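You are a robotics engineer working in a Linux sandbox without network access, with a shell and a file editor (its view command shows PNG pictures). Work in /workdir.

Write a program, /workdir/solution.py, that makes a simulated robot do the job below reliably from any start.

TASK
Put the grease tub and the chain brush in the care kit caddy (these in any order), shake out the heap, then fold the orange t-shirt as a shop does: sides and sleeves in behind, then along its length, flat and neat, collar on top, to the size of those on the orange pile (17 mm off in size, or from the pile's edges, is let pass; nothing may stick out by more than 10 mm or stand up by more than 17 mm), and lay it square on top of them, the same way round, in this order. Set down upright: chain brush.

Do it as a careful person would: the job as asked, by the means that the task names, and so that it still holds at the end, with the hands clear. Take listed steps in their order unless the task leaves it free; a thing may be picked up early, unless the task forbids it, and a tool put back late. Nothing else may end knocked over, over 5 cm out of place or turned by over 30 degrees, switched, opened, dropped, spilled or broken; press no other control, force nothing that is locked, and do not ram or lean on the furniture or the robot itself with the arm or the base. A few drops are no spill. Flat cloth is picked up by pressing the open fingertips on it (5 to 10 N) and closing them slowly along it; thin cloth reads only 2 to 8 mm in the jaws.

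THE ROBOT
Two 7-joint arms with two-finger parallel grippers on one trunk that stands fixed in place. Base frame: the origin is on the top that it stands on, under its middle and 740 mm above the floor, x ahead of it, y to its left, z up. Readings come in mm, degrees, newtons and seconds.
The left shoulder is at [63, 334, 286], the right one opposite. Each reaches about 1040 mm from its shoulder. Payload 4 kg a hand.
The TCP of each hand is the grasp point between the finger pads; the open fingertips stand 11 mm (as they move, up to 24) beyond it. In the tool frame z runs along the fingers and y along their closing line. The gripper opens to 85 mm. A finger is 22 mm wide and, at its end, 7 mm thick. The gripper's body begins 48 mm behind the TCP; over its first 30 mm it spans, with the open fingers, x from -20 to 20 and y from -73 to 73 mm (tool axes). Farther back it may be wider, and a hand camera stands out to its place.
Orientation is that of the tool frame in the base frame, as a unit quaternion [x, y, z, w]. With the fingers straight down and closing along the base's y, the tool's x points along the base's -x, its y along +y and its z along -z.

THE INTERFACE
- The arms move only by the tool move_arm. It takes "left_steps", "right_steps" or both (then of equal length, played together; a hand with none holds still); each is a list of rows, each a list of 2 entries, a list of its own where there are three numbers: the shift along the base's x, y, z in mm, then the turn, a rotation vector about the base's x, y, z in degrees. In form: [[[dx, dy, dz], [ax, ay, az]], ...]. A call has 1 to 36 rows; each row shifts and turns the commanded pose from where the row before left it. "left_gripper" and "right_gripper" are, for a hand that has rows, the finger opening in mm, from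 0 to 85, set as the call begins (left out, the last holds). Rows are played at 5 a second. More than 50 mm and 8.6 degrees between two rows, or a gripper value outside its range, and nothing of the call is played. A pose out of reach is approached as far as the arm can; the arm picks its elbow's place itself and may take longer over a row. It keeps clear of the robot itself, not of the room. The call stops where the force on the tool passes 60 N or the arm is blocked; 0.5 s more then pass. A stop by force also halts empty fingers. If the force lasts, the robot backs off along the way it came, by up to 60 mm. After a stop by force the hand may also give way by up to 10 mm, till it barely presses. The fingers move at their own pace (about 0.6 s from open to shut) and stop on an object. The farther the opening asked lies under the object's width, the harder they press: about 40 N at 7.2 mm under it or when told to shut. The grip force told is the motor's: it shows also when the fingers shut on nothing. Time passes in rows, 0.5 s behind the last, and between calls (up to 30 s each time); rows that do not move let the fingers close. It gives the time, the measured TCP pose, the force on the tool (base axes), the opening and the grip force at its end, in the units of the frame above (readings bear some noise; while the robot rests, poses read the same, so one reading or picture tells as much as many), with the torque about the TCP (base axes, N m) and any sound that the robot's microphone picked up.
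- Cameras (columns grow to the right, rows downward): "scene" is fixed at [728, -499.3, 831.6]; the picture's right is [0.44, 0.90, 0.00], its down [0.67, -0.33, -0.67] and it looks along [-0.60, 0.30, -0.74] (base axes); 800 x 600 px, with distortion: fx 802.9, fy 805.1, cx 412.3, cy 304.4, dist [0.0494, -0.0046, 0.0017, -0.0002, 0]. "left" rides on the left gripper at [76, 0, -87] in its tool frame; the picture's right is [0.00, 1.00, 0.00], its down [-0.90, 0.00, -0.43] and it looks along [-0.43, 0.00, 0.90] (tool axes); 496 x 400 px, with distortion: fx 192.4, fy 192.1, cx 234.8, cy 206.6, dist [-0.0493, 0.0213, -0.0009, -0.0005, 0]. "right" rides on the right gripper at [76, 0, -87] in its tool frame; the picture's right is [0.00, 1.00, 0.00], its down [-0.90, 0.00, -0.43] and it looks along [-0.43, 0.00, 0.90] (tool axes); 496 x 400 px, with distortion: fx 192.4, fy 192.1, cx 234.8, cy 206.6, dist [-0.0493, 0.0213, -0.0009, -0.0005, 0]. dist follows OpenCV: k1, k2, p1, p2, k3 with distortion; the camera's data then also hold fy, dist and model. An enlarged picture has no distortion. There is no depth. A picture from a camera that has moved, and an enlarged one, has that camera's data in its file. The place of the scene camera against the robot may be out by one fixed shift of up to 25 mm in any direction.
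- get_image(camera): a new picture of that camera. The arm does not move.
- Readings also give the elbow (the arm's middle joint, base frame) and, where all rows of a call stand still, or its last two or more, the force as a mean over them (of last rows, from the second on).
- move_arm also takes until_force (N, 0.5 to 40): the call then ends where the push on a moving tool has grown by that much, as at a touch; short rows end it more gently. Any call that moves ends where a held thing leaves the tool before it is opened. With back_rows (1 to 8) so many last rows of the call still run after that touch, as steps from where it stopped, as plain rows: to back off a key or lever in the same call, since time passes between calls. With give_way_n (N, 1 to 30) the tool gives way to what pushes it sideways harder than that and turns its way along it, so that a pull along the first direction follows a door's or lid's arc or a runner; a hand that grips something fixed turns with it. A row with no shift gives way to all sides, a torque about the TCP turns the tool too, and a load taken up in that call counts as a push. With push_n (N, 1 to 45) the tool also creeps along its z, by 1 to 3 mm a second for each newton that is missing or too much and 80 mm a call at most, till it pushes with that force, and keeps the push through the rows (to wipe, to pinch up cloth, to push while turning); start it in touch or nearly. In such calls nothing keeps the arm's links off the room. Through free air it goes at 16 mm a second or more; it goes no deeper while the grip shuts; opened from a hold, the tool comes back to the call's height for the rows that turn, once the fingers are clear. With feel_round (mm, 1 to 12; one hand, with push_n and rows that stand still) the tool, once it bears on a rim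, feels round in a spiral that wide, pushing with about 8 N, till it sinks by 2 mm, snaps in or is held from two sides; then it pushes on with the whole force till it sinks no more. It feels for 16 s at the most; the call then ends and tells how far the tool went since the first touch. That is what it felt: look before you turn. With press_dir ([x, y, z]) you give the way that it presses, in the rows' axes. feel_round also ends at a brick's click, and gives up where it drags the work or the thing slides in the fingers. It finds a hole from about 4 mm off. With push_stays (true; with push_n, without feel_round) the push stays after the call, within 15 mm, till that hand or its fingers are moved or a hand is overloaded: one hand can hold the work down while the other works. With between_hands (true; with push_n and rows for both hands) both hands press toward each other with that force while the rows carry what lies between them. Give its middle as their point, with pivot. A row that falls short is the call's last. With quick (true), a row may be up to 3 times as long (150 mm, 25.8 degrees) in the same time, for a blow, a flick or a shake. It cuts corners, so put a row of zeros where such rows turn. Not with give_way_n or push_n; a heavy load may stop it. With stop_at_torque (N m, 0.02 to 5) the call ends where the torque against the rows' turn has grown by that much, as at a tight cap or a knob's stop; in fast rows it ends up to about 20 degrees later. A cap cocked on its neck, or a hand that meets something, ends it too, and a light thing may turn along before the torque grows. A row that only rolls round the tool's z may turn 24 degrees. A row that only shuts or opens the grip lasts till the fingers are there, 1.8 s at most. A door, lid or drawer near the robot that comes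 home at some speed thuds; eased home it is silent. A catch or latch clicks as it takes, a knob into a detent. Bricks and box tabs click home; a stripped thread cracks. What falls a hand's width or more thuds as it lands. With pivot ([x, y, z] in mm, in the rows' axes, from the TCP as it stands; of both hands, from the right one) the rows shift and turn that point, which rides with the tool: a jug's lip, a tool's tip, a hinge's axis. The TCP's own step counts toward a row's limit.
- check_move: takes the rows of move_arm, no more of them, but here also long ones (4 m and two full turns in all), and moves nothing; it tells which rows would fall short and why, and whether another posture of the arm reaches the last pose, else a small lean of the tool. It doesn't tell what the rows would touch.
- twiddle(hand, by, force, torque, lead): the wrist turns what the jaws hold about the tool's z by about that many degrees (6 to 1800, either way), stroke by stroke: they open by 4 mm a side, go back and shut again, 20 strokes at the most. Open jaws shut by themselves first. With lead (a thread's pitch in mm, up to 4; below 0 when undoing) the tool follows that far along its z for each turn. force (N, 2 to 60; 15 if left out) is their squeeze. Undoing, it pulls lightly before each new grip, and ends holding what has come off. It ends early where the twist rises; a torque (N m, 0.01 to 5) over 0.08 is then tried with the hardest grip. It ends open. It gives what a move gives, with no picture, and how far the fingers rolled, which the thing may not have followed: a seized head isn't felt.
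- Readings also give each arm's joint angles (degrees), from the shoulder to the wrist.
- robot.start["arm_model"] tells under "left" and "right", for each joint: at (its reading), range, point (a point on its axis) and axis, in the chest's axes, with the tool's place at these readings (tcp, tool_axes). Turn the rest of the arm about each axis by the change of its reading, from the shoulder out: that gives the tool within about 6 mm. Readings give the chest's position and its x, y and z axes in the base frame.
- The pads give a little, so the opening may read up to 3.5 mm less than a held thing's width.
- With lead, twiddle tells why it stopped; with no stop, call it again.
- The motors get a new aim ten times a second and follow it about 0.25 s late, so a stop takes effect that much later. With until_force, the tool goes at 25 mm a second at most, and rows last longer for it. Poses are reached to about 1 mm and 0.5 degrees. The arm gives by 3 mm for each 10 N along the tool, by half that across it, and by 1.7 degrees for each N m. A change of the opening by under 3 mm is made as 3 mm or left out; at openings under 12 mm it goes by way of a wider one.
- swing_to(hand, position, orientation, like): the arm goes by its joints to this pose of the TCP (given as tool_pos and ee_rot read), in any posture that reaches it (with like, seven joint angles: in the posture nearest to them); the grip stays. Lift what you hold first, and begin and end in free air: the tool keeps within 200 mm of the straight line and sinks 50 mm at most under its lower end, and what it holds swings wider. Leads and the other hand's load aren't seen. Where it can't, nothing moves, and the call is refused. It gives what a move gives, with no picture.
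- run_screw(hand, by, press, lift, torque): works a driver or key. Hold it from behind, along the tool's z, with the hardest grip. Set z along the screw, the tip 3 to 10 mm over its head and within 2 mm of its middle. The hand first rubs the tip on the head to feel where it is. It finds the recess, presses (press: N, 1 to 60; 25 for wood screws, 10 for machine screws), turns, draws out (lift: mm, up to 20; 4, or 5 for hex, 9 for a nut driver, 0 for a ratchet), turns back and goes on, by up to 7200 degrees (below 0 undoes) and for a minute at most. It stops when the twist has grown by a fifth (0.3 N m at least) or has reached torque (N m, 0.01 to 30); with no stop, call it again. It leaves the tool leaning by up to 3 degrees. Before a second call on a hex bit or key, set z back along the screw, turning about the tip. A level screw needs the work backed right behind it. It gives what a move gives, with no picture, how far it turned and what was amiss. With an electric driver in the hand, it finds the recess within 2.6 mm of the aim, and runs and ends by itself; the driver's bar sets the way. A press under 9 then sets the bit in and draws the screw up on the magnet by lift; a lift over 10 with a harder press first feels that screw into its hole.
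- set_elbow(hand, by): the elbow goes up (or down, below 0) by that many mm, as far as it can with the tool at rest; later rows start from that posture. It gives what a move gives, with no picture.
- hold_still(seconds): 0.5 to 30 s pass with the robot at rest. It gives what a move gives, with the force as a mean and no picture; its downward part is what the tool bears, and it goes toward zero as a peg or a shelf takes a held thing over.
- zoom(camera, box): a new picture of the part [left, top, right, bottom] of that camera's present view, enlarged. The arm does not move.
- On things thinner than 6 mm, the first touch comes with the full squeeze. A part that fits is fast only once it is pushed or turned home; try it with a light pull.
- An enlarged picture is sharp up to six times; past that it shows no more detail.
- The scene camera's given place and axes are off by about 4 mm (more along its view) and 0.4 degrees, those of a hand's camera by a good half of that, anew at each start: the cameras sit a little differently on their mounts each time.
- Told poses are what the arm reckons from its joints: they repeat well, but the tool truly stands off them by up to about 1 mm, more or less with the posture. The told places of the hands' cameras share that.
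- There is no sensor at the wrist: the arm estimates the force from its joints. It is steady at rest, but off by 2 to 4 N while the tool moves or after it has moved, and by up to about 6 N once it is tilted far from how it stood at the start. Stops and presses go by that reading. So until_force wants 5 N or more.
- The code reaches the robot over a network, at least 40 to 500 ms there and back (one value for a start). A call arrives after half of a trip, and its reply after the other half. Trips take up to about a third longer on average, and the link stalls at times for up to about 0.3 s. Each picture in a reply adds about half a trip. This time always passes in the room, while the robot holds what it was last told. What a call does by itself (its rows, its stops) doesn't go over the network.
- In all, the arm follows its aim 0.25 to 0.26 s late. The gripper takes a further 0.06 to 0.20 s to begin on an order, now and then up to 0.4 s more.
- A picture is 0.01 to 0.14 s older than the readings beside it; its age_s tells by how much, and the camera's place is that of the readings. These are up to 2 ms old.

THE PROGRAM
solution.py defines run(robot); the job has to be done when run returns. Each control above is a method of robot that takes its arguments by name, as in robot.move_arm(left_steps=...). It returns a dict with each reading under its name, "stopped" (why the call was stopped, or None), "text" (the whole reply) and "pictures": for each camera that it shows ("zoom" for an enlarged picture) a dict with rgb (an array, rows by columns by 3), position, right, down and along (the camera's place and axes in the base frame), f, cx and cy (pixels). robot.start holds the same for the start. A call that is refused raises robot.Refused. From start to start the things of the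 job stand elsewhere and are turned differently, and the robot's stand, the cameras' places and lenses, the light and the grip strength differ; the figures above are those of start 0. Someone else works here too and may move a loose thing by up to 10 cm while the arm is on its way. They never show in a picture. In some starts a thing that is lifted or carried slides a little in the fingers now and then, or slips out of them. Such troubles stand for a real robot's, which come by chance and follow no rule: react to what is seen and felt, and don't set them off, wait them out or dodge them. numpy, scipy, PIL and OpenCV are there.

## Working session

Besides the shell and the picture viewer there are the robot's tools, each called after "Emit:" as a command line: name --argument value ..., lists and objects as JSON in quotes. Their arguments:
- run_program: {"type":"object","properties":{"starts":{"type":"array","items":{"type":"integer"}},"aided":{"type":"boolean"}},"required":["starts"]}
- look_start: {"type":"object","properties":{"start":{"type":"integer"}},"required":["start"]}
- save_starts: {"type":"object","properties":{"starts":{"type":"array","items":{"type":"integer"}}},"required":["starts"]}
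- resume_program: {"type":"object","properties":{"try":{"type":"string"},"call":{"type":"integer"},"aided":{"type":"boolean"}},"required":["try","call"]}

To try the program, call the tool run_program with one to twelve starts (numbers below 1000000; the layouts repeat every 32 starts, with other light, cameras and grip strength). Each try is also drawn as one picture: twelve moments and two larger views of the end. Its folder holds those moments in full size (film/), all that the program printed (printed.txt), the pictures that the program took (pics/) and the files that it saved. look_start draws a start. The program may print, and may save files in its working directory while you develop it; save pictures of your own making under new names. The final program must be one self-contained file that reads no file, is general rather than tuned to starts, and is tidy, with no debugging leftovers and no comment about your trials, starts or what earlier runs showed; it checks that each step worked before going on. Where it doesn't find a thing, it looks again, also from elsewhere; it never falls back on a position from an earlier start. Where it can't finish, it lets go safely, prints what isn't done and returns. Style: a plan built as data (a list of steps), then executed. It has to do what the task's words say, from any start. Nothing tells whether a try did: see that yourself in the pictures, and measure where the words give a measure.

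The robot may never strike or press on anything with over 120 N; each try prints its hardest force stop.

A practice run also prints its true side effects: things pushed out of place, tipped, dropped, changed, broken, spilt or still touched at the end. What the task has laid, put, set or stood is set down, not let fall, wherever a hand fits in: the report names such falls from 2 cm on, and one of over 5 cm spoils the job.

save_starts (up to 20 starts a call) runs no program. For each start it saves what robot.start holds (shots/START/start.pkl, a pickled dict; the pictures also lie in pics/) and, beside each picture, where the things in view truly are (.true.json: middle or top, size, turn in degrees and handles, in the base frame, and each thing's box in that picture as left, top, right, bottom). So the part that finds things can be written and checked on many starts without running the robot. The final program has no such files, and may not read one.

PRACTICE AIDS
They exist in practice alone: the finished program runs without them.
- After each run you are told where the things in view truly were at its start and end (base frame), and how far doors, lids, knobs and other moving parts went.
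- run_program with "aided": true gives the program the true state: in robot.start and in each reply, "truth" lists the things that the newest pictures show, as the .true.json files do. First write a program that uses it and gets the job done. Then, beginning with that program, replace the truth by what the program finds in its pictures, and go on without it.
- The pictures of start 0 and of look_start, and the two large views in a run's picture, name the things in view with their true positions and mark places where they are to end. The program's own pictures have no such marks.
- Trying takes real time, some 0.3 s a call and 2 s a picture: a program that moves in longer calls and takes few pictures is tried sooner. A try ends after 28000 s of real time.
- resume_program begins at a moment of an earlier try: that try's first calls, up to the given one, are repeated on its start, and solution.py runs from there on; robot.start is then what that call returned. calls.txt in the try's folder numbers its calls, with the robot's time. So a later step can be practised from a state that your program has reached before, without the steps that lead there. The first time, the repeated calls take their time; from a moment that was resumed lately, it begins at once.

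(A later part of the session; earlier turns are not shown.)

```bash
cd /workdir; cat src/a_geometry.py src/b_arms.py src/c_vision.py
```

```text
import contextlib

import cv2
import numpy as np
from scipy import ndimage
from scipy.optimize import least_squares
from scipy.spatial.transform import Rotation

# ---------------------------------------------------------------------------------------------
# Geometry. Work is done in the bench frame: u along the wall, v toward the wall, z up (mm).
# A hand's pose is [u, v, z, yaw, lean u, lean v]: the place of its shut fingertips, the direction
# of its camera's side, and the tilt (degrees) toward which its fingers point.
# ---------------------------------------------------------------------------------------------
BENCH = Rotation.from_euler("z", -45, degrees=True).as_matrix()
WALL, ELBOW_WIDTH = 450.0, 78.0
HANDS = ("left", "right")
FOOT = {"left": (BENCH.T @ [60, 330, 0])[:2], "right": (BENCH.T @ [60, -330, 0])[:2]}
SHOULDER_Z, UPPER_ARM, FOREARM, WRIST_TO_TIP, TCP_TO_TIP = 286.0, 421.0, 314.0, 334.0, 24.0
POST = np.array([[0, 0, 0, 0, 0, 35, 48], [-78, -78, 118, 44, 44, 102, 30], [-6, -6, 120, -150, -150, 940, 20]], float)
BEHIND_POST = np.array([[-6 + k / 2, -6 - k, 120, -150 + k / 2, -150 - k, 940, 20] for k in (50, 100, 150, 200, 250)])


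class Trouble(Exception):
    """A step did not go as planned."""


class Slip(Trouble):
    """A hand has lost what it held."""


class Spoilt(Trouble):
    """The shirt lies so that it has to be shaken out anew."""


class OutOfReach(Trouble):
    """An arm has fallen short of a pose."""


def other(hand):
    return "right" if hand == "left" else "left"


def norm(a):
    return np.linalg.norm(a, axis=-1)


def unit(a):
    a = np.asarray(a, float)
    return a / np.maximum(norm(a), 1e-9)[..., None]


def heading(d):
    return np.degrees(np.arctan2(d[1], d[0]))


def toward(angle):
    return np.array([np.cos(np.radians(angle)), np.sin(np.radians(angle))])


def left_of(d):
    return np.array([-d[1], d[0]])


def wrap(angle):
    return (angle + 180) % 360 - 180


def moved(q, by=(0, 0), up=0.0):
    shifted = np.array(q, float)
    shifted[:3] += [by[0], by[1], up]
    return shifted


def tool_axes(q):
    """The tool's axes (as columns) in the bench frame, for one pose or many."""
    q = np.asarray(q, float)
    zero = np.zeros_like(q[..., 0])
    tilt = Rotation.from_rotvec(np.stack([q[..., 5], -q[..., 4], zero], -1), degrees=True)
    turn = Rotation.from_rotvec(np.stack([zero, zero, q[..., 3]], -1), degrees=True)
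    return (tilt * turn).as_matrix() * [1, -1, -1]


def turn_between(start, end):
    """How far the tool would turn from one pose to another, at its fastest rate on the way."""
    axes = Rotation.from_matrix(tool_axes(np.linspace(start, end, 9)))
    return 8 * np.degrees((axes[1:] * axes[:-1].inv()).magnitude().max())


def grazing(q, opening):
    """The pose at the height at which the lower fingertip just meets the bench."""
    x, y, z = np.abs(tool_axes(q[:6])[2])
    return moved(q, up=11 * x + (opening / 2 + 7) * y - 13 * (opening / 85) ** 2 * z - q[2])


def pose_from_reading(position, quaternion):
    axes = BENCH.T @ Rotation.from_quat(quaternion).as_matrix()
    lean = unit(axes[:2, 2]) * np.degrees(np.arccos(np.clip(-axes[2, 2], -1, 1)))
    upright = Rotation.from_rotvec([-lean[1], lean[0], 0], degrees=True).as_matrix() @ axes
    return np.array([*(BENCH.T @ position + TCP_TO_TIP * axes[:, 2]), heading(upright[:, 0]), *lean])


def in_range(hand, xy, yaw):
    """The same direction, counted so that the wrist's end stop is not crossed."""
    outward = heading(np.asarray(xy[:2]) - FOOT[hand])
    return outward + wrap(yaw - outward)


def upright_rod(xy, height, radius):
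    """An obstacle, given like all others by two ends and a radius."""
    return [xy[0], xy[1], 0, xy[0], xy[1], max(height - 0.6 * radius, 1), radius]


class Chain:
    """An arm's joints: tells how the elbow will swing while the tool follows a path."""

    def __init__(self, hand, model):
        chest = np.array([0, 0, SHOULDER_Z])
        self.hand = hand
        self.zero = np.array(model["at"])
        self.points = (np.array(model["point"]) + chest) @ BENCH
        self.axes = unit(model["axis"]) @ BENCH
        self.tool = BENCH.T @ np.array(model["tool_axes"]).T
        self.tip = (np.array(model["tcp"]) + chest) @ BENCH + TCP_TO_TIP * self.tool[:, 2]

    def place(self, joints):
        turns = Rotation.from_rotvec(self.axes * (joints - self.zero)[:, None], degrees=True).as_matrix()
        turned, shift, points, axes = np.eye(3), np.zeros(3), [], []
        for point, axis, turn in zip(self.points, self.axes, turns):
            points.append(turned @ point + shift)
            axes.append(turned @ axis)
            shift = shift + turned @ (point - turn @ point)
            turned = turned @ turn
        return turned @ self.tip + shift, turned @ self.tool, np.array(points), np.array(axes)

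    def swivel(self, joints):
        """The elbow's angle from upright, about the line from the shoulder to the wrist."""
        points = self.place(joints)[2]
        line, elbow = unit(points[5] - points[1]), points[3] - points[1]
        upward = unit([0, 0, 1] - line * line[2])
        return heading([elbow @ upward, elbow @ np.cross(upward, line)])

    def jacobian(self, joints):
        tip, _, points, axes = self.place(joints)
        return np.vstack([np.cross(axes, tip - points).T / 1000, axes.T])

    def nearer(self, joints, q, free=1.0):
        """Joint angles that bring the tool nearer to a pose, with the least change."""
        tip, tool = self.place(joints)[:2]
        jacobian = self.jacobian(joints) * free
        error = [*(q[:3] - tip) / 1000, *Rotation.from_matrix(tool_axes(q) @ tool.T).as_rotvec()]
        change = np.degrees(jacobian.T @ np.linalg.solve(jacobian @ jacobian.T + 1e-5 * np.eye(6), error))
        return joints + change / max(np.abs(change).max() / 25, 1)

    def follow(self, joints, start, poses):
        """The joint angles at each pose of a path."""
        result = []
        for before, after in zip([start, *poses], poses):
            for q in np.linspace(before, after, 4)[1:]:
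                joints = self.nearer(joints, q)
            result.append(joints)
        return np.array(result)

    def posture(self, q, swivel=0.0):
        """The joint angles for a pose, with the elbow so many degrees to the side of the arm's line."""
        wrist = q[:3] - WRIST_TO_TIP * tool_axes(q)[:, 2] - [*FOOT[self.hand], SHOULDER_Z]
        span, outward, sense = norm(wrist), heading(wrist), -1 if self.hand == "left" else 1
        bend = np.degrees(np.arccos(np.clip((span ** 2 - UPPER_ARM ** 2 - FOREARM ** 2) / (2 * UPPER_ARM * FOREARM), -1, 1)))
        lift = np.degrees(np.arccos(wrist[2] / span)) - heading([UPPER_ARM, 0] + FOREARM * toward(bend))
        turn = sense * (outward - 45)
        reached = np.clip(turn, -165, 165)
        joints = np.array([reached, lift, reached - turn, bend, 0, 180 - lift - bend, sense * (q[3] - outward)])
        for _ in range(8):
            joints = self.nearer(joints, q, np.arange(7) != 2)
        for _ in range(40):
            lack = swivel - self.swivel(joints)
            if abs(lack) < 0.6:
                break
            idle = np.linalg.svd(self.jacobian(joints))[2][-1]
            rate = self.swivel(joints + idle) - self.swivel(joints)
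            joints = self.nearer(joints + np.clip(lack / rate, -8, 8) * idle, q)
        return self.nearer(joints, q)


def hand_balls(opening):
    """Balls [x, y, z, radius] that cover a hand, in tool axes from its fingertips."""
    half = opening / 2
    balls = [[x, side * y, z, radius] for side in (1, -1) for x, y, z, radius in
             ((6, half + 3, -6, 6), (-6, half + 3, -6, 6), (0, half + 3, -24, 12), (0, half + 10, -46, 17))]
    balls += [[0, side * (0.3 * half + 40), -86, 21] for side in (1, -1)]
    balls += [[0, 0, -99, 40], [0, 0, -144, 45], [0, 0, -199, 45], [0, 0, -264, 45], [0, 0, -334, 58],
              [76, 0, -121, 20], [65, 28, -194, 24], [65, -28, -194, 24], [-52, 0, -134, 24]]
    return np.array(balls, float)


def arm_balls(hand, q, opening, swivel):
    """Balls [poses, balls, 4] that cover hand and arm, and the room that the joints have left."""
    q = np.atleast_2d(q)
    axes, own = tool_axes(q), hand_balls(opening)
    centres = q[:, None, :3] + np.einsum("nij,bj->nbi", axes, own[:, :3])
    shoulder = np.array([*FOOT[hand], SHOULDER_Z])
    wrist = q[:, :3] - WRIST_TO_TIP * axes[:, :, 2]
    span, line = norm(wrist - shoulder), unit(wrist - shoulder)
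    along = np.clip((UPPER_ARM ** 2 - FOREARM ** 2 + span ** 2) / (2 * span), 0, UPPER_ARM)
    upward = unit([0, 0, 1] - line * line[:, 2:])
    swivel = np.radians(np.reshape(swivel, (-1, 1)))
    outward = np.cos(swivel) * upward + np.sin(swivel) * np.cross(upward, line)
    elbow = shoulder + line * along[:, None] + outward * np.sqrt(UPPER_ARM ** 2 - along ** 2)[:, None]
    share = np.array([0.25, 0.5, 0.75, 1.0])[None, :, None]
    forearm = wrist[:, None] + share * (elbow - wrist)[:, None]
    upper = shoulder + (share - 0.25) * (elbow - shoulder)[:, None]
    centres = np.concatenate([centres, forearm, upper], 1)
    radii = np.broadcast_to(np.concatenate([own[:, 3], [45, 45, 48, 64, 66, 50, 50, 52]])[:, None], (*centres.shape[:2], 1))
    forward = np.einsum("ni,nij->jn", unit(wrist - elbow), axes)
    bend = np.degrees(np.arccos(np.clip(forward[2], -1, 1)))
    offset = wrist[:, :2] - FOOT[hand]
    twist = q[:, 3] - heading(offset.T)
    twist = np.abs(twist + wrap(heading(forward) - twist))
    slack = np.min([span - 238, 732 - span, norm(offset) - 130, 3 * (117 - bend), 3 * (175 - twist)], 0)
    return np.concatenate([centres, radii], 2), slack


def gap_to_rods(balls, rods):
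    gap = np.full(len(balls), np.inf)
    for rod in rods:
        offset, along = balls[..., :3] - rod[:3], rod[3:6] - rod[:3]
        nearest = np.clip(offset @ along / (along @ along), 0, 1)[..., None] * along
        gap = np.minimum(gap, (norm(offset - nearest) - balls[..., 3]).min(1) - rod[6])
    return gap


def gap_between(balls, others):
    a, b = balls[..., :3], others[..., :3]
    squares = np.sum(a * a, -1)[..., None] + np.sum(b * b, -1)[..., None, :] - 2 * a @ np.swapaxes(b, -1, -2)
    return (np.sqrt(np.maximum(squares, 0)) - balls[..., 3:] - others[..., None, :, 3]).min((-1, -2))


def clearances(hand, q, opening, swivel, things, other_arm):
    """How far each pose keeps the arm from its limits and from all that it could touch."""
    balls, slack = arm_balls(hand, q, opening, swivel)
    gripper = balls[:, :len(hand_balls(opening))]
    column = np.array([upright_rod(FOOT[hand], 290, 50)])
    return {"joints": slack,
            "wall": WALL - np.maximum((balls[..., 1] + balls[..., 3]).max(1), balls[:, -5, 1] + ELBOW_WIDTH),
            "bench": (gripper[:, 8:, 2] - gripper[:, 8:, 3]).min(1),
            "post": gap_to_rods(balls, [*POST, *BEHIND_POST]),
            "itself": np.minimum(gap_to_rods(gripper, column), gap_between(gripper, balls[:, -4:])),
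            "things": gap_to_rods(gripper, things),
            "other arm": gap_between(balls, other_arm) - 8}


def block_rods(centre, angle, size, height):
    """Rods that fill a flat block whose length points along the angle."""
    along, radius = toward(angle), height / 2
    ends = [centre + side * (size[1] / 2 - 0.6 * radius) * along for side in (1, -1)]
    offsets = np.linspace(-1, 1, 5) * (size[0] / 2 - 0.6 * radius)
    return [[*(ends[0] + k * left_of(along)), radius, *(ends[1] + k * left_of(along)), radius, radius + 3] for k in offsets]


# ---------------------------------------------------------------------------------------------
# Motion. A stop is [u, v, z, yaw]; the lean that keeps the arm clear is worked out here.
# ---------------------------------------------------------------------------------------------
LEANS = np.array([[0.0, 0.0]] + [tilt * toward(a) for tilt in (4, 8, 13, 18, 24, 30, 37, 45, 54)
                                 for a in np.arange(0, 360, 15 if tilt > 10 else 30)])
MARGINS = {"joints": 24, "wall": 11, "bench": 14, "post": 15, "itself": 24, "things": 12, "other arm": 20}
RIGHT_SWIVELS = (-16.0, -32.0, -48.0, -64.0)
STEP, TURN, SWIVEL_PLAY, LEFT_PLAY = 46.0, 8.4, 8.0, 13.0


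def with_leans(stop):
    return np.column_stack([np.tile(stop[:4], (len(LEANS), 1)), LEANS])


class Arms:
    """Moves both hands and keeps the newest readings."""

    def __init__(self, robot):
        self.robot = robot
        self.reading = dict(robot.start)
        self.chain = {hand: Chain(hand, robot.start["arm_model"][hand]) for hand in HANDS}
        self.things = np.zeros((0, 7))
        self.camera_error = {"left": np.zeros(2), "right": np.zeros(2)}
        self.aim, self.opening = {}, {hand: self.gap(hand) for hand in HANDS}
        for hand in HANDS:
            q = self.measured(hand)
            expected = heading(q[:2] - FOOT[hand]) + self.joints(hand)[6] * (-1 if hand == "left" else 1)
            q[3] = expected + wrap(q[3] - expected)
            self.aim[hand] = q

    def measured(self, hand):
        q = pose_from_reading(self.reading[hand + "_tool_pos"], self.reading[hand + "_ee_rot"])
        if hand in self.aim:
            q[3] = self.aim[hand][3] + wrap(q[3] - self.aim[hand][3])
        return q

    def joints(self, hand):
        return np.array(self.reading[hand + "_joint angles"], float)

    def swivel(self, hand):
        return self.chain[hand].swivel(self.joints(hand))

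    def gap(self, hand):
        return self.reading[hand + "_finger_gap"]

    def force(self, hand):
        return BENCH.T @ self.reading[hand + "_force"]

    def plan(self, stops, opening=None, cant=None, spacing=2 * STEP, steered=False):
        """Poses through the stops, with the least lean that keeps both arms clear. cant is the lean along the
        closing line that the last pose should have. In a steered plan, each pose ends with its elbow's swivel."""
        count = max(len(places) for places in stops.values())
        paths = {hand: [self.aim[hand][:4]] for hand in HANDS}
        for i in range(count):
            goals = {hand: stops[hand][min(i, len(stops[hand]) - 1)] if hand in stops else paths[hand][0] for hand in HANDS}
            moves = [np.array(goals[hand], float) - paths[hand][-1] for hand in HANDS]
            parts = int(np.ceil(max(max(norm(d[:3]) / spacing, abs(d[3]) / (3.8 * TURN), 1) for d in moves)))
            for hand in HANDS:
                paths[hand] += list(np.linspace(paths[hand][-1], goals[hand], parts + 1)[1:])
        count = len(paths["left"]) - 1
        poses = {hand: np.column_stack([paths[hand][1:], np.tile(self.aim[hand][4:] * (hand not in stops), (count, 1))])
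                 for hand in HANDS}
        swivel = {hand: np.full(count, self.swivel(hand)) for hand in HANDS}
        width = {hand: max(self.gap(hand), (opening or 0) * (hand in stops)) for hand in HANDS}
        for _ in range(2):
            for hand in sorted(stops, reverse=steered):
< truncated lines 325-391 >
        count = self.sound_part(paths)
        while count < len(next(iter(paths.values()))):
            if count:
                self.go({hand: path[:count] for hand, path in paths.items()}, step=step, grip=grip)
            for hand in paths:
                self.untwist(hand, 3)
            paths = self.plan({hand: path[count:, :4] for hand, path in paths.items()}, grip, spacing=2.1 * step)
            count = max(self.sound_part(paths), 1)
        self.go(paths, step=step, grip=grip)

    def steer(self, stops, step=STEP, spacing=45, cant=None, graze=False, tries=3):
        """Takes the hands through their stops, with the right elbow set so that its arm bends round what is in the way.
        With graze, the stops give the height of the lower fingertip."""
        paths = self.plan(stops, cant=cant, spacing=spacing, steered=True)
        if graze:
            paths = {hand: np.array([moved(grazing(q, self.gap(hand)), up=q[2]) for q in path]) for hand, path in paths.items()}
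        while len(next(iter(paths.values()))):
            count = 36
            for hand, path in paths.items():
                wanted, play = (path[:, 6], SWIVEL_PLAY + 3) if hand == "right" else (np.zeros(len(path)), LEFT_PLAY)
                if np.any(np.abs(self.drift(hand, path[:2, :6]) - wanted[:2]) > play):
                    self.set_elbow(hand, wanted[:2].mean())
                strays = np.abs(self.drift(hand, path[:, :6]) - wanted) > play
                count = max(min([count, *np.nonzero(strays)[0]]), 1)
            try:
                self.go({hand: path[:count, :6] for hand, path in paths.items()}, step=step)
            except OutOfReach:
                if tries == 1:
                    raise
                reached = np.argmin(norm(paths["right"][:count, :3] - self.aim["right"][:3]))
                rest = {hand: path[min(reached + 1, len(path) - 1):, :4] for hand, path in paths.items()}
                return self.steer(rest, step, spacing / 2, cant, tries=tries - 1)
            paths = {hand: path[count:] for hand, path in paths.items()}

    def set_elbow(self, hand, swivel):
        """Raises or lowers an elbow to a swivel, with the tool at rest."""
        chain = self.chain[hand]
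        now, then = (chain.place(joints)[2][3, 2] for joints in (self.joints(hand), chain.posture(self.aim[hand], swivel)))
        joints = self.joints(hand) #DEV
        reply = self.robot.set_elbow(hand=hand, by=float(then - now + 5 * np.sign(then - now)))
        self.reading.update(reply)
        DEV["calls"] = DEV.get("calls", 0) + 1; log("#%d elbow" % DEV["calls"], hand, "by %.0f" % (then - now), "sw %.0f -> %.0f want %.0f" % (chain.swivel(joints), chain.swivel(self.joints(hand)), swivel), self.joints(hand).round(), self.reading["time_s"], np.round(self.measured(hand) - self.aim[hand], 1), reply["stopped"] or "", [l for l in reply["text"].split("\n") if not l.startswith(("left_", "right_", "time_s", "chest", "left joints", "right joints"))]) #DEV
        if reply["stopped"]:
            raise Trouble(reply["stopped"])

    def cut(self, paths, step):
        """Cuts the hands' paths into poses that lie one row apart."""
        poses = {hand: [self.aim[hand].copy()] for hand in paths}
        for hand in paths:
            if self.aim[hand][2] > 30 and not 0.5 < self.gap(hand) < 15:
                poses[hand][0][:3] += np.clip(self.measured(hand)[:3] - self.aim[hand][:3], -1.5, 1.5)
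        for i in range(max(len(path) for path in paths.values())):
            goals = {hand: path[min(i, len(path) - 1)] for hand, path in paths.items()}
            length = step[i] if np.ndim(step) else step
            moves = [(poses[hand][-1], goals[hand]) for hand in paths]
            count = max(max(norm(end[:3] - start[:3]) / length, turn_between(start, end) / TURN, 1) for start, end in moves)
            for hand in paths:
                poses[hand] += list(np.linspace(poses[hand][-1], goals[hand], int(np.ceil(count - 0.01)) + 1)[1:])
        return {hand: np.array(chain) for hand, chain in poses.items()}

    def go(self, paths, step=STEP, grip=None, **options):
        """Takes the hands through their poses together. Tells whether a touch ended the move."""
        chains = self.cut({hand: np.atleast_2d(path) for hand, path in paths.items()}, step)
        count = len(next(iter(chains.values()))) - 1
        for first in range(0, count, 36):
            call = dict(options)
            for hand, chain in chains.items():
                part = chain[first:first + 37]
                axes = tool_axes(part)
                shifts = np.diff(part[:, :3] - TCP_TO_TIP * axes[:, :, 2], axis=0) @ BENCH.T
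                turns = Rotation.from_matrix(BENCH @ axes[1:] @ np.swapaxes(BENCH @ axes[:-1], 1, 2))
                call[hand + "_steps"] = np.stack([shifts, turns.as_rotvec(degrees=True)], 1).tolist()
                if grip is not None:
                    call[hand + "_gripper"] = self.opening[hand] = float(grip)
                self.aim[hand] = part[-1].copy()
            before = {h: self.joints(h) for h in HANDS} #DEV
            reply = self.robot.move_arm(**call)
            self.reading.update(reply)
            trace_move(self, chains, first, reply, before, options) #DEV
            short = "out of reach" in reply["text"] and any(
                norm(self.measured(hand)[:3] - self.aim[hand][:3]) > 8 for hand in chains)
            if reply["stopped"] or short or "push_n" in options:
                for hand in chains:
                    self.aim[hand] = self.measured(hand)
                    self.aim[hand][2] -= 0.3 * max(self.force(hand)[2], 0)
            if reply["stopped"] and "as much as was asked" in reply["stopped"]:
                return True
            if reply["stopped"] and "left the tool" in reply["stopped"] and all(self.gap(hand) > 20 for hand in chains):
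                rest = {hand: chain[np.argmin(norm(chain[:, :3] - self.aim[hand][:3])) + 1:] for hand, chain in chains.items()}
                return self.go({hand: [*part, chains[hand][-1]] for hand, part in rest.items()}, **options)
            if reply["stopped"] and "left the tool" in reply["stopped"]:
                raise Slip("the load has slipped from the fingers")
            if reply["stopped"]:
                raise Trouble(reply["stopped"])
            if short:
                raise OutOfReach("a pose was out of reach")
        return False

    def grip(self, hands, opening, rows=2, **options):
        self.go({hand: [self.aim[hand]] * rows for hand in hands}, grip=opening, **options)

    def swing(self, hand, q, swivel=0.0):
        """Moves an arm by its joints to a pose in free air, and sets its elbow."""
        axes = BENCH @ tool_axes(q)
        joints = self.joints(hand) #DEV
        reply = self.robot.swing_to(hand=hand, position=(BENCH @ q[:3] - TCP_TO_TIP * axes[:, 2]).tolist(),
                                    orientation=Rotation.from_matrix(axes).as_quat().tolist(),
                                    like=np.clip(self.chain[hand].posture(q, swivel), -175, 175).tolist())
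        self.reading.update(reply)
        self.aim[hand] = np.array(q, float)
        DEV["calls"] = DEV.get("calls", 0) + 1; log("#%d swing" % DEV["calls"], hand, joints.round(), self.joints(hand).round(), self.reading["time_s"], np.round(self.measured(hand) - q, 1), reply["stopped"] or "", "gap", self.gap(hand)) #DEV
        self.aim[hand] = self.measured(hand)
        if reply["stopped"]:
            raise Trouble(reply["stopped"])

    def untwist(self, hand, limit=15, swivel=0.0):
        """Brings an elbow that has strayed back to its swivel, if the arm can do so where it is."""
        if abs(self.swivel(hand) - swivel) > limit or abs(self.joints(hand)[2]) > 2 * limit:
            with contextlib.suppress(self.robot.Refused):
                self.swing(hand, self.aim[hand], swivel)

    def spare_wall(self, poses):
        """Swings the left elbow away from the wall if a path would bring it near."""
        chain = self.chain["left"]
        elbows = [chain.place(joints)[2][3] for joints in chain.follow(self.joints("left"), self.aim["left"], poses)]
        excess = np.max(elbows, 0)[1] + ELBOW_WIDTH + 12 - WALL
        if excess > 0:
            self.untwist("left", 0, self.swivel("left") - 4 - excess / 4)

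    def look(self, camera, box=None):
        if box is None:
            reply = self.robot.get_image(camera=camera)
        else:
            reply = self.robot.zoom(camera=camera, box=[int(round(side)) for side in box])
        trace_picture(self, camera, box, reply) #DEV
        view = View(reply["pictures"][camera if box is None else "zoom"])
        if camera in HANDS:
            view.eye[:2] -= Frame((0, 0), self.aim[camera][3]).place(*self.camera_error[camera])
        return view


# ---------------------------------------------------------------------------------------------
# Pictures
# ---------------------------------------------------------------------------------------------
class View:
    """A picture with its camera, in the bench frame."""

    def __init__(self, picture):
        self.rgb = np.ascontiguousarray(picture["rgb"])
        self.eye = BENCH.T @ picture["position"]
        self.axes = np.array([picture["right"], picture["down"], picture["along"]]) @ BENCH
        self.matrix = np.array([[picture["f"], 0, picture["cx"]],
                                [0, picture.get("fy", picture["f"]), picture["cy"]], [0, 0, 1.0]])
        self.dist = np.zeros(5) if picture.get("dist") is None else np.array(picture["dist"], float)

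    def project(self, points):
        local = (np.asarray(points, float) - self.eye) @ self.axes.T
        depth = np.maximum(local[..., 2], 1e-3)
        x, y = np.clip(local[..., 0] / depth, -3, 3), np.clip(local[..., 1] / depth, -3, 3)
        k1, k2, p1, p2, k3 = self.dist
        r2 = x * x + y * y
        gain = 1 + np.minimum(r2, 3) * (k1 + np.minimum(r2, 3) * (k2 + np.minimum(r2, 3) * k3))
        x, y = (x * gain + 2 * p1 * x * y + p2 * (r2 + 2 * x * x),
                y * gain + p1 * (r2 + 2 * y * y) + 2 * p2 * x * y)
        return np.stack([x, y], -1) * np.diag(self.matrix)[:2] + self.matrix[:2, 2]

    def rays(self, pixels):
        flat = cv2.undistortPoints(np.asarray(pixels, float).reshape(-1, 1, 2), self.matrix, self.dist)[:, 0]
        return np.column_stack([flat, np.ones(len(flat))]) @ self.axes

    def on_level(self, pixels, z):
        rays = self.rays(pixels)
        return (self.eye + rays * ((z - self.eye[2]) / np.minimum(rays[:, 2:], -1e-3)))[:, :2]

    def box_round(self, points, border=6):
        pixels = self.project(points)
        size = self.rgb.shape[1::-1]
        return [*np.clip(pixels.min(0) - border, 0, size), *np.clip(pixels.max(0) + border, 0, size)]

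    def plan(self, low, high, z, scale=1.0):
        return Plan(self, low, high, z, scale)


class Plan:
    """A picture laid onto the level z, seen from above: columns along u, rows along v."""

    def __init__(self, view, low, high, z, scale):
        self.low, self.scale, self.eye, self.z = np.array(low, float), scale, view.eye, z
        u, v = np.meshgrid(np.arange(low[0], high[0], scale), np.arange(low[1], high[1], scale))
        pixels = view.project(np.stack([u, v, np.full_like(u, z)], -1)).astype(np.float32)
        self.grid = np.stack([u, v], -1)
        self.rgb = cv2.remap(view.rgb, pixels[..., 0], pixels[..., 1], cv2.INTER_LINEAR)
        self.seen = np.all((pixels > 1) & (pixels < np.array(view.rgb.shape[1::-1]) - 2), -1)

    def place(self, pixels):
        return self.low + np.asarray(pixels, float) * self.scale

    def sample(self, image, points, order=1):
        index = (np.asarray(points) - self.low) / self.scale
        return ndimage.map_coordinates(image, [index[..., 1], index[..., 0]], order=order, mode="nearest")


def disc(radius):
    size = 2 * int(round(radius)) + 1
    return cv2.getStructuringElement(cv2.MORPH_ELLIPSE, (size, size))


def opened(mask, radius):
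    return cv2.morphologyEx(mask.astype(np.uint8), cv2.MORPH_OPEN, disc(radius)) > 0


def closed(mask, radius):
    return cv2.morphologyEx(mask.astype(np.uint8), cv2.MORPH_CLOSE, disc(radius)) > 0


def closed_grey(image, radius):
    return cv2.morphologyEx(image, cv2.MORPH_CLOSE, disc(radius))


def grown(mask, radius):
    return cv2.dilate(mask.astype(np.uint8), disc(radius)) > 0


def blobs(mask, least):
    """The connected parts of a mask with at least so many pixels, the largest first."""
    count, labels, stats, _ = cv2.connectedComponentsWithStats(mask.astype(np.uint8))
    order = 1 + np.argsort(-stats[1:, cv2.CC_STAT_AREA])
    return [labels == k for k in order if stats[k, cv2.CC_STAT_AREA] >= least]


def warm_hue(rgb):
    """Hue from red (0) to yellow (1), saturation and redness of each pixel."""
    r, g, b = cv2.split(cv2.GaussianBlur(rgb, (0, 0), 0.8).astype(np.float32))
    return (g - b) / np.maximum(r - b, 1), (r - b) / np.maximum(r, 1), r


def orange(rgb):
    hue, saturation, red = warm_hue(rgb)
    return (hue < 0.46) & (hue > 0.05) & (saturation > 0.5) & (red > 38)


def cloth_mask(plan):
    """The largest orange patch of a plan, its print included."""
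    parts = blobs(opened(orange(plan.rgb) & plan.seen, 1), 400 / plan.scale ** 2)
    if not parts:
        raise Trouble("the shirt is not in view")
    return ndimage.binary_fill_holes(closed(parts[0], 3 / plan.scale))


def cloth_tip(plan, mask, direction, sharp=0.0):
    """The corner that reaches farthest in a direction, and the way it points.
    sharp favours pointed corners over round folds."""
    mask = opened(mask, 1.5 / plan.scale)
    points = plan.grid[mask]
    score = points @ unit(direction)
    if sharp:
        score += sharp * plan.scale * ndimage.distance_transform_edt(~opened(mask, 22 / plan.scale))[mask]
    tip = points[score > score.max() - 2].mean(0)
    for _ in range(2):
        near = points[norm(points - tip) < 28]
        outward = unit(tip - near.mean(0))
        reach = near @ outward
        tip = near[reach > reach.max() - 1].mean(0)
    return tip, outward


def relief(views, points, levels, window=7):
    """The height at each of a grid of places: the level at which the views agree best."""
    def grain(view, z):
        pixels = view.project(np.dstack([points, np.full(points.shape[:2], z)])).astype(np.float32)
        grey = np.log(cv2.remap(view.rgb, pixels[..., 0], pixels[..., 1], cv2.INTER_LINEAR).sum(2) + 30.0)
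        detail = ndimage.gaussian_filter(grey, 0.8) - ndimage.gaussian_filter(grey, 3.5)
        return detail / np.sqrt(ndimage.gaussian_filter(detail ** 2, window / 2) + 1e-6)

    scores = []
    for z in levels:
        first, *others = [grain(view, z) for view in views]
        scores.append(ndimage.gaussian_filter(first * sum(others), window))
    scores = ndimage.gaussian_filter1d(scores, 1, axis=0)
    return ndimage.median_filter(np.asarray(levels)[np.argmax(scores, 0)], 7)
```

```bash
cd /workdir; sed -n 66,138p src/b_arms.py; cat src/d_handling.py src/e_shirt.py
```

```text
        width = {hand: max(self.gap(hand), (opening or 0) * (hand in stops)) for hand in HANDS}
        for _ in range(2):
            for hand in sorted(stops, reverse=steered):
                neighbour = arm_balls(other(hand), poses[other(hand)], width[other(hand)], swivel[other(hand)])[0]
                free = steered and hand == "right"
                choices = np.tile(RIGHT_SWIVELS, (count, 1)) if free else swivel[hand][:, None]
                poses[hand], swivel[hand] = self.lean_along(hand, poses[hand], width[hand], choices, neighbour, cant)
                if not free:
                    swivel[hand] = np.clip(self.drift(hand, poses[hand]), *(np.array([-1, 1]) * (LEFT_PLAY if steered else 180)))
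        return {hand: np.column_stack([poses[hand], swivel[hand]]) if steered else poses[hand] for hand in stops}

    def drift(self, hand, poses):
        """The swivel that the elbow will take by itself at each pose of a path."""
        chain = self.chain[hand]
        return np.array([chain.swivel(angles) for angles in chain.follow(self.joints(hand), self.aim[hand], poses)])

    def strain(self, hand, poses, opening, swivel, neighbour):
        """What speaks against each of some poses: its lean, and all that it comes too near to."""
        room = clearances(hand, poses, opening, swivel, self.things, neighbour)
        lack = np.array([np.maximum(1 - room[name] / margin, 0) for name, margin in MARGINS.items()])
        return 0.5 * norm(poses[:, 4:]) + np.sum(15 * lack + 70 * lack ** 2, 0)

    def other_arm(self, hand):
        hand = other(hand)
        return arm_balls(hand, self.aim[hand], self.gap(hand), self.swivel(hand))[0][0]

    def lean_along(self, hand, poses, opening, swivels, neighbour, cant):
        """The cheapest sequence of leans along a path, and of the swivels that are open to each pose."""
        def effort(lean, swivel):
            return 0.4 * lean + 0.02 * lean ** 2 + 0.15 * np.abs(swivel)

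        option, leans = np.divmod(np.arange(swivels.shape[1] * len(LEANS)), len(LEANS))
        leans, angles = LEANS[leans], swivels[0, option]
        change = effort(norm(leans[:, None] - leans), angles[:, None] - angles).astype(np.float32)
        total, choices = effort(norm(leans - self.aim[hand][4:]), angles - self.swivel(hand)), []
        plays = (-SWIVEL_PLAY, SWIVEL_PLAY) if swivels.shape[1] > 1 else (0,)
        for i, q in enumerate(poses):
            states = np.column_stack([np.tile(q[:4], (len(leans), 1)), leans])
            cost = np.mean([self.strain(hand, states, opening, swivels[i, option] + play, neighbour[i]) for play in plays], 0)
            if cant is not None and i == len(poses) - 1:
                cost += 3 * np.abs(leans @ left_of(toward(q[3])) - cant) + 0.5 * norm(leans)
            if i:
                ways = total.astype(np.float32) + change
                choices.append(np.argmin(ways, 1))
                total = np.min(ways, 1)
            total = total + cost
        picked = [np.argmin(total)]
        for choice in reversed(choices):
            picked.append(choice[picked[-1]])
        picked = picked[::-1]
        return np.column_stack([poses[:, :4], leans[picked]]), swivels[np.arange(len(poses)), option[picked]]

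    def sound_part(self, paths):
        """How many poses of the paths can be followed before an elbow has strayed too far."""
        count = len(next(iter(paths.values())))
        for hand, poses in paths.items():
            swivel = self.drift(hand, poses)
            room = [clearances(hand, poses, 0, angle, self.things, self.other_arm(hand)) for angle in (swivel, 0)]
            strays = np.abs(swivel) > 35
            for name in ("wall", "post"):
                strays |= room[0][name] < np.minimum(room[1][name] - 7, 14)
            count = min([count, *np.nonzero(strays)[0]])
        return count

    def travel(self, stops, step=STEP, grip=None):
        """Takes one hand or both through their stops, and sets the elbows right where they stray."""
        stops = {hand: np.atleast_2d(np.array(places, float)) for hand, places in stops.items()}
        if "left" in stops and self.swivel("left") > 14 and self.aim["left"][2] < 60:
            self.set_elbow("left", 0)
        paths = self.plan(stops, grip, spacing=2 * step)
        count = self.sound_part(paths)
        while count < len(next(iter(paths.values()))):
            if count:


# ---------------------------------------------------------------------------------------------
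# Looking at cloth and taking hold of it
# ---------------------------------------------------------------------------------------------
CAMERA_OUT, CAMERA_UP = 76.0, 111.0


def nearest_yaw(hand, xy, direction, near, turns=(0, 180)):
    """The yaw along a line that lies nearest to another one and within the wrist's range."""
    outward = heading(np.asarray(xy[:2]) - FOOT[hand])
    return min((in_range(hand, xy, direction + turn) for turn in turns),
               key=lambda yaw: abs(yaw - near) + 1000 * (abs(yaw - outward) > 155))


def viewpoint(centre, height, yaw):
    """The stop at which a hand's camera stands over a place."""
    return [*(np.asarray(centre, float) + (0.08 * height - CAMERA_OUT) * toward(yaw)), height - CAMERA_UP, yaw]


def close_view(arms, camera, low, high, z):
    """An enlarged picture of a part of the bench."""
    corners = [[u, v, z] for u in (low[0], high[0]) for v in (low[1], high[1])]
    return arms.look(camera, arms.look(camera).box_round(corners))


def close_look(arms, camera, low, high, z=2.0):
    return close_view(arms, camera, low, high, z).plan(low, high, z)


def find_cloth(arms, hand, viewpoints, area, z):
    """The middle of the orange cloth in a part of the bench, sought from one viewpoint after the other."""
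    for stop in viewpoints:
        arms.travel({hand: stop}, grip=40)
        arms.untwist(hand)
        plan = arms.look(hand).plan(*area, z, 2)
        with contextlib.suppress(Trouble):
            return plan.grid[cloth_mask(plan)].mean(0)
    raise Trouble("no orange cloth is in view")


def reach_down(arms, spots, opening):
    """Sets open fingertips on the cloth. A spot is [u, v, yaw]."""
    paths = arms.plan({hand: [[u, v, 55, yaw], [u, v, 0, yaw]] for hand, (u, v, yaw) in spots.items()},
                      opening, cant=0)
    for hand, path in paths.items():
        last = moved(path[-1], up=11 * abs(np.sin(np.radians(path[-1][4:] @ toward(path[-1][3])))) - 0.5)
        paths[hand] = [*path[:-2], moved(last, up=50), moved(last, up=12), last]
    if "left" in paths:
        arms.spare_wall(paths["left"])
    arms.go(paths, grip=opening, step=[STEP] * (len(paths[hand]) - 1) + [7])


def lean_aside(arms, hand, stop):
    """Leans a hand that holds on along the wall, so that the other one can come upright to a stop."""
    poses = arms.aim[hand] + np.outer(np.arange(-20, 21, 4), [0, 0, 0, 0, 1, 0])
    neighbour = arm_balls(other(hand), np.array([*stop, 0, 0]), 40, 0)[0][0]
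    arms.go({hand: poses[np.argmin(arms.strain(hand, poses, 0, arms.swivel(hand) - SWIVEL_PLAY, neighbour))]})


def take_edges(arms, spots, inward, opening=32, least=0.6, from_outside=False, depths=(0, 6, 13)):
    """Pinches the cloth's edge and lifts it a little; a hand that has missed it tries again, farther in.
    With from_outside, the inner fingers stay where they are while the hands shut."""
    missing = list(spots)
    for depth in depths:
        reach_down(arms, {hand: (*(spots[hand][:2] + depth * inward[hand]), spots[hand][2]) for hand in missing}, opening)
        if from_outside:
            for gap in (*np.arange(opening - 10, 10, -9.5), 0):
                arms.go({hand: moved(arms.aim[hand], 5 * inward[hand]) for hand in missing}, grip=gap)
        else:
            arms.grip(missing, 0)
        with contextlib.suppress(Slip):
            arms.go({hand: [moved(arms.aim[hand], up=10)] for hand in missing}, step=5)
        missing = [hand for hand in spots if not holds_cloth(arms, hand) or arms.gap(hand) < least and not depth]
        if not missing:
            return
        log("pinch missed", missing) #DEV
        arms.grip(missing, opening)
    raise Trouble("the cloth's edge could not be pinched")


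def holds_cloth(arms, hand):
    return 0.6 < arms.gap(hand) < 20


def check_hold(arms, hands):
    if not all(holds_cloth(arms, hand) for hand in hands):
        raise Slip("the cloth has slipped from the fingers")


def stroke_out(arms, direction, length, levels):
    """Lets go, and strokes down the edge that stood between the fingers."""
    arms.grip(levels, 24)
    ends = {hand: moved(grazing(arms.aim[hand], 24), length * direction, level) for hand, level in levels.items()}
    arms.go({hand: [moved(end, -0.8 * length * direction), end] for hand, end in ends.items()}, step=12)


def tug(arms, edge, outward, by, level, near_yaw, aside=(0, 0)):
    """The left hand pinches an edge of the folded shirt and draws it outward, and aside."""
    spot = edge - 9 * outward
    yaw = nearest_yaw("left", spot, heading(outward) + 90, near_yaw)
    arms.travel({"left": [*spot, level + 65, yaw]}, grip=38)
    low = arms.plan({"left": [[*spot, level, yaw]]}, 38, cant=0)["left"][-1]
    arms.go({"left": [moved(low, up=60), moved(grazing(low, 38), up=level)]}, step=13)
    for gap in (28, 18, 0):
        arms.go({"left": moved(arms.aim["left"], -5 * outward)}, grip=gap)
    with contextlib.suppress(Slip):
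        arms.go({"left": [moved(arms.aim["left"], up=8), moved(arms.aim["left"], by * outward + aside, 8)]}, step=6)
    arms.grip(["left"], 26)
    arms.go({"left": [moved(arms.aim["left"], 14 * outward, 4), moved(arms.aim["left"], 14 * outward, 65)]}, step=12)


def shake(arms, across):
    """Both hands flick the hanging cloth to and fro."""
    swings = [(-50, 0), (50, -50)] * 2 + [(0, 0), (0, 0)]
    arms.go({hand: [moved(arms.aim[hand], out * across, up) for out, up in swings] for hand in HANDS}, step=149, quick=True)


def pair(centre, angle, width, z, yaws):
    """Stops for both hands, side by side: angle is the direction from the left one to the right one."""
    return {hand: [*(np.asarray(centre) + side * width / 2 * toward(angle)), z, yaw]
            for hand, side, yaw in zip(HANDS, (-1, 1), yaws)}


def in_turn(*pairs):
    return {hand: [stops[hand] for stops in pairs] for hand in HANDS}


# ---------------------------------------------------------------------------------------------
# The shirt's own frame: x across it, y from the hem to the collar, the origin at the collar's top
# ---------------------------------------------------------------------------------------------
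HALF_BODY, BODY_LENGTH, NECK_HALF = 157.0, 440.0, 55.0


class Frame:
    """A place and a direction on the bench."""

    def __init__(self, origin, angle):
        self.origin, self.angle = np.array(origin, float), angle
        self.along = toward(angle)
        self.across = left_of(self.along)

    def place(self, x, y):
        return self.origin + np.multiply.outer(x, self.across) + np.multiply.outer(y, self.along)

    def own(self, points):
        return (np.asarray(points) - self.origin) @ np.column_stack([self.across, self.along])


def depth_map(plan, mask):
    """How far each place lies inside a patch (mm), below zero outside it."""
    inside, outside = ndimage.distance_transform_edt(mask), ndimage.distance_transform_edt(~mask)
    return ndimage.gaussian_filter(np.where(mask, inside - 0.5, 0.5 - outside), 1) * plan.scale


def fit_outline(plan, mask, outline, guess):
    """The frame in which the points of an outline lie best on the patch's edge, and how far off each is."""
    depth = depth_map(plan, mask)

    def misfit(p):
        return plan.sample(depth, Frame(p[:2], p[2]).place(*outline.T))

    p = [*guess.origin, guess.angle]
    for scale in (15, 4):
        p = least_squares(misfit, p, loss="cauchy", f_scale=scale, x_scale=[1, 1, 0.3], diff_step=1e-3).x
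    return Frame(p[:2], p[2]), misfit(p)


def fit_spread(plan, mask, guess):
    """The frame of the spread shirt, near a guess. Tucks may draw its outline in, but nothing lies beyond it."""
    depth, expected = depth_map(plan, mask), np.array([*guess.origin, guess.angle])

    def misfit(p):
        beyond = plan.sample(depth, Frame(p[:2], p[2]).place(*SPREAD.T))
        scale = np.where(beyond > 0, 20, 4)
        return [*(np.sign(beyond) * scale * np.sqrt(np.log1p((beyond / scale) ** 2))), *((p - expected) * [0.3, 0.3, 1.8])]

    fits = [least_squares(misfit, expected + [*(k * guess.across), k / 8], x_scale=[1, 1, 0.3], diff_step=1e-3) for k in (-25, 0, 25)]
    p = min(fits, key=lambda fit: fit.cost).x
    shirt = Frame(p[:2], p[2])
    return shirt, plan.sample(depth, shirt.place(*SPREAD.T))


def both_sides(*lines):
    half = np.vstack([np.linspace(a, b, int(norm(np.subtract(b, a)) / 10) + 2) for a, b in lines])
    return np.vstack([half, half * [-1, 1]])


SPREAD = both_sides([(HALF_BODY, -395), (HALF_BODY, -215)], [(NECK_HALF + 15, -13), (130, -38)], [(0, -6), (30, -4)])
FOLDED = both_sides([(89, -190), (89, -35)], [(0, -217), (65, -216)], [(66, -13), (82, -22)], [(0, -13), (25, -11)])
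```

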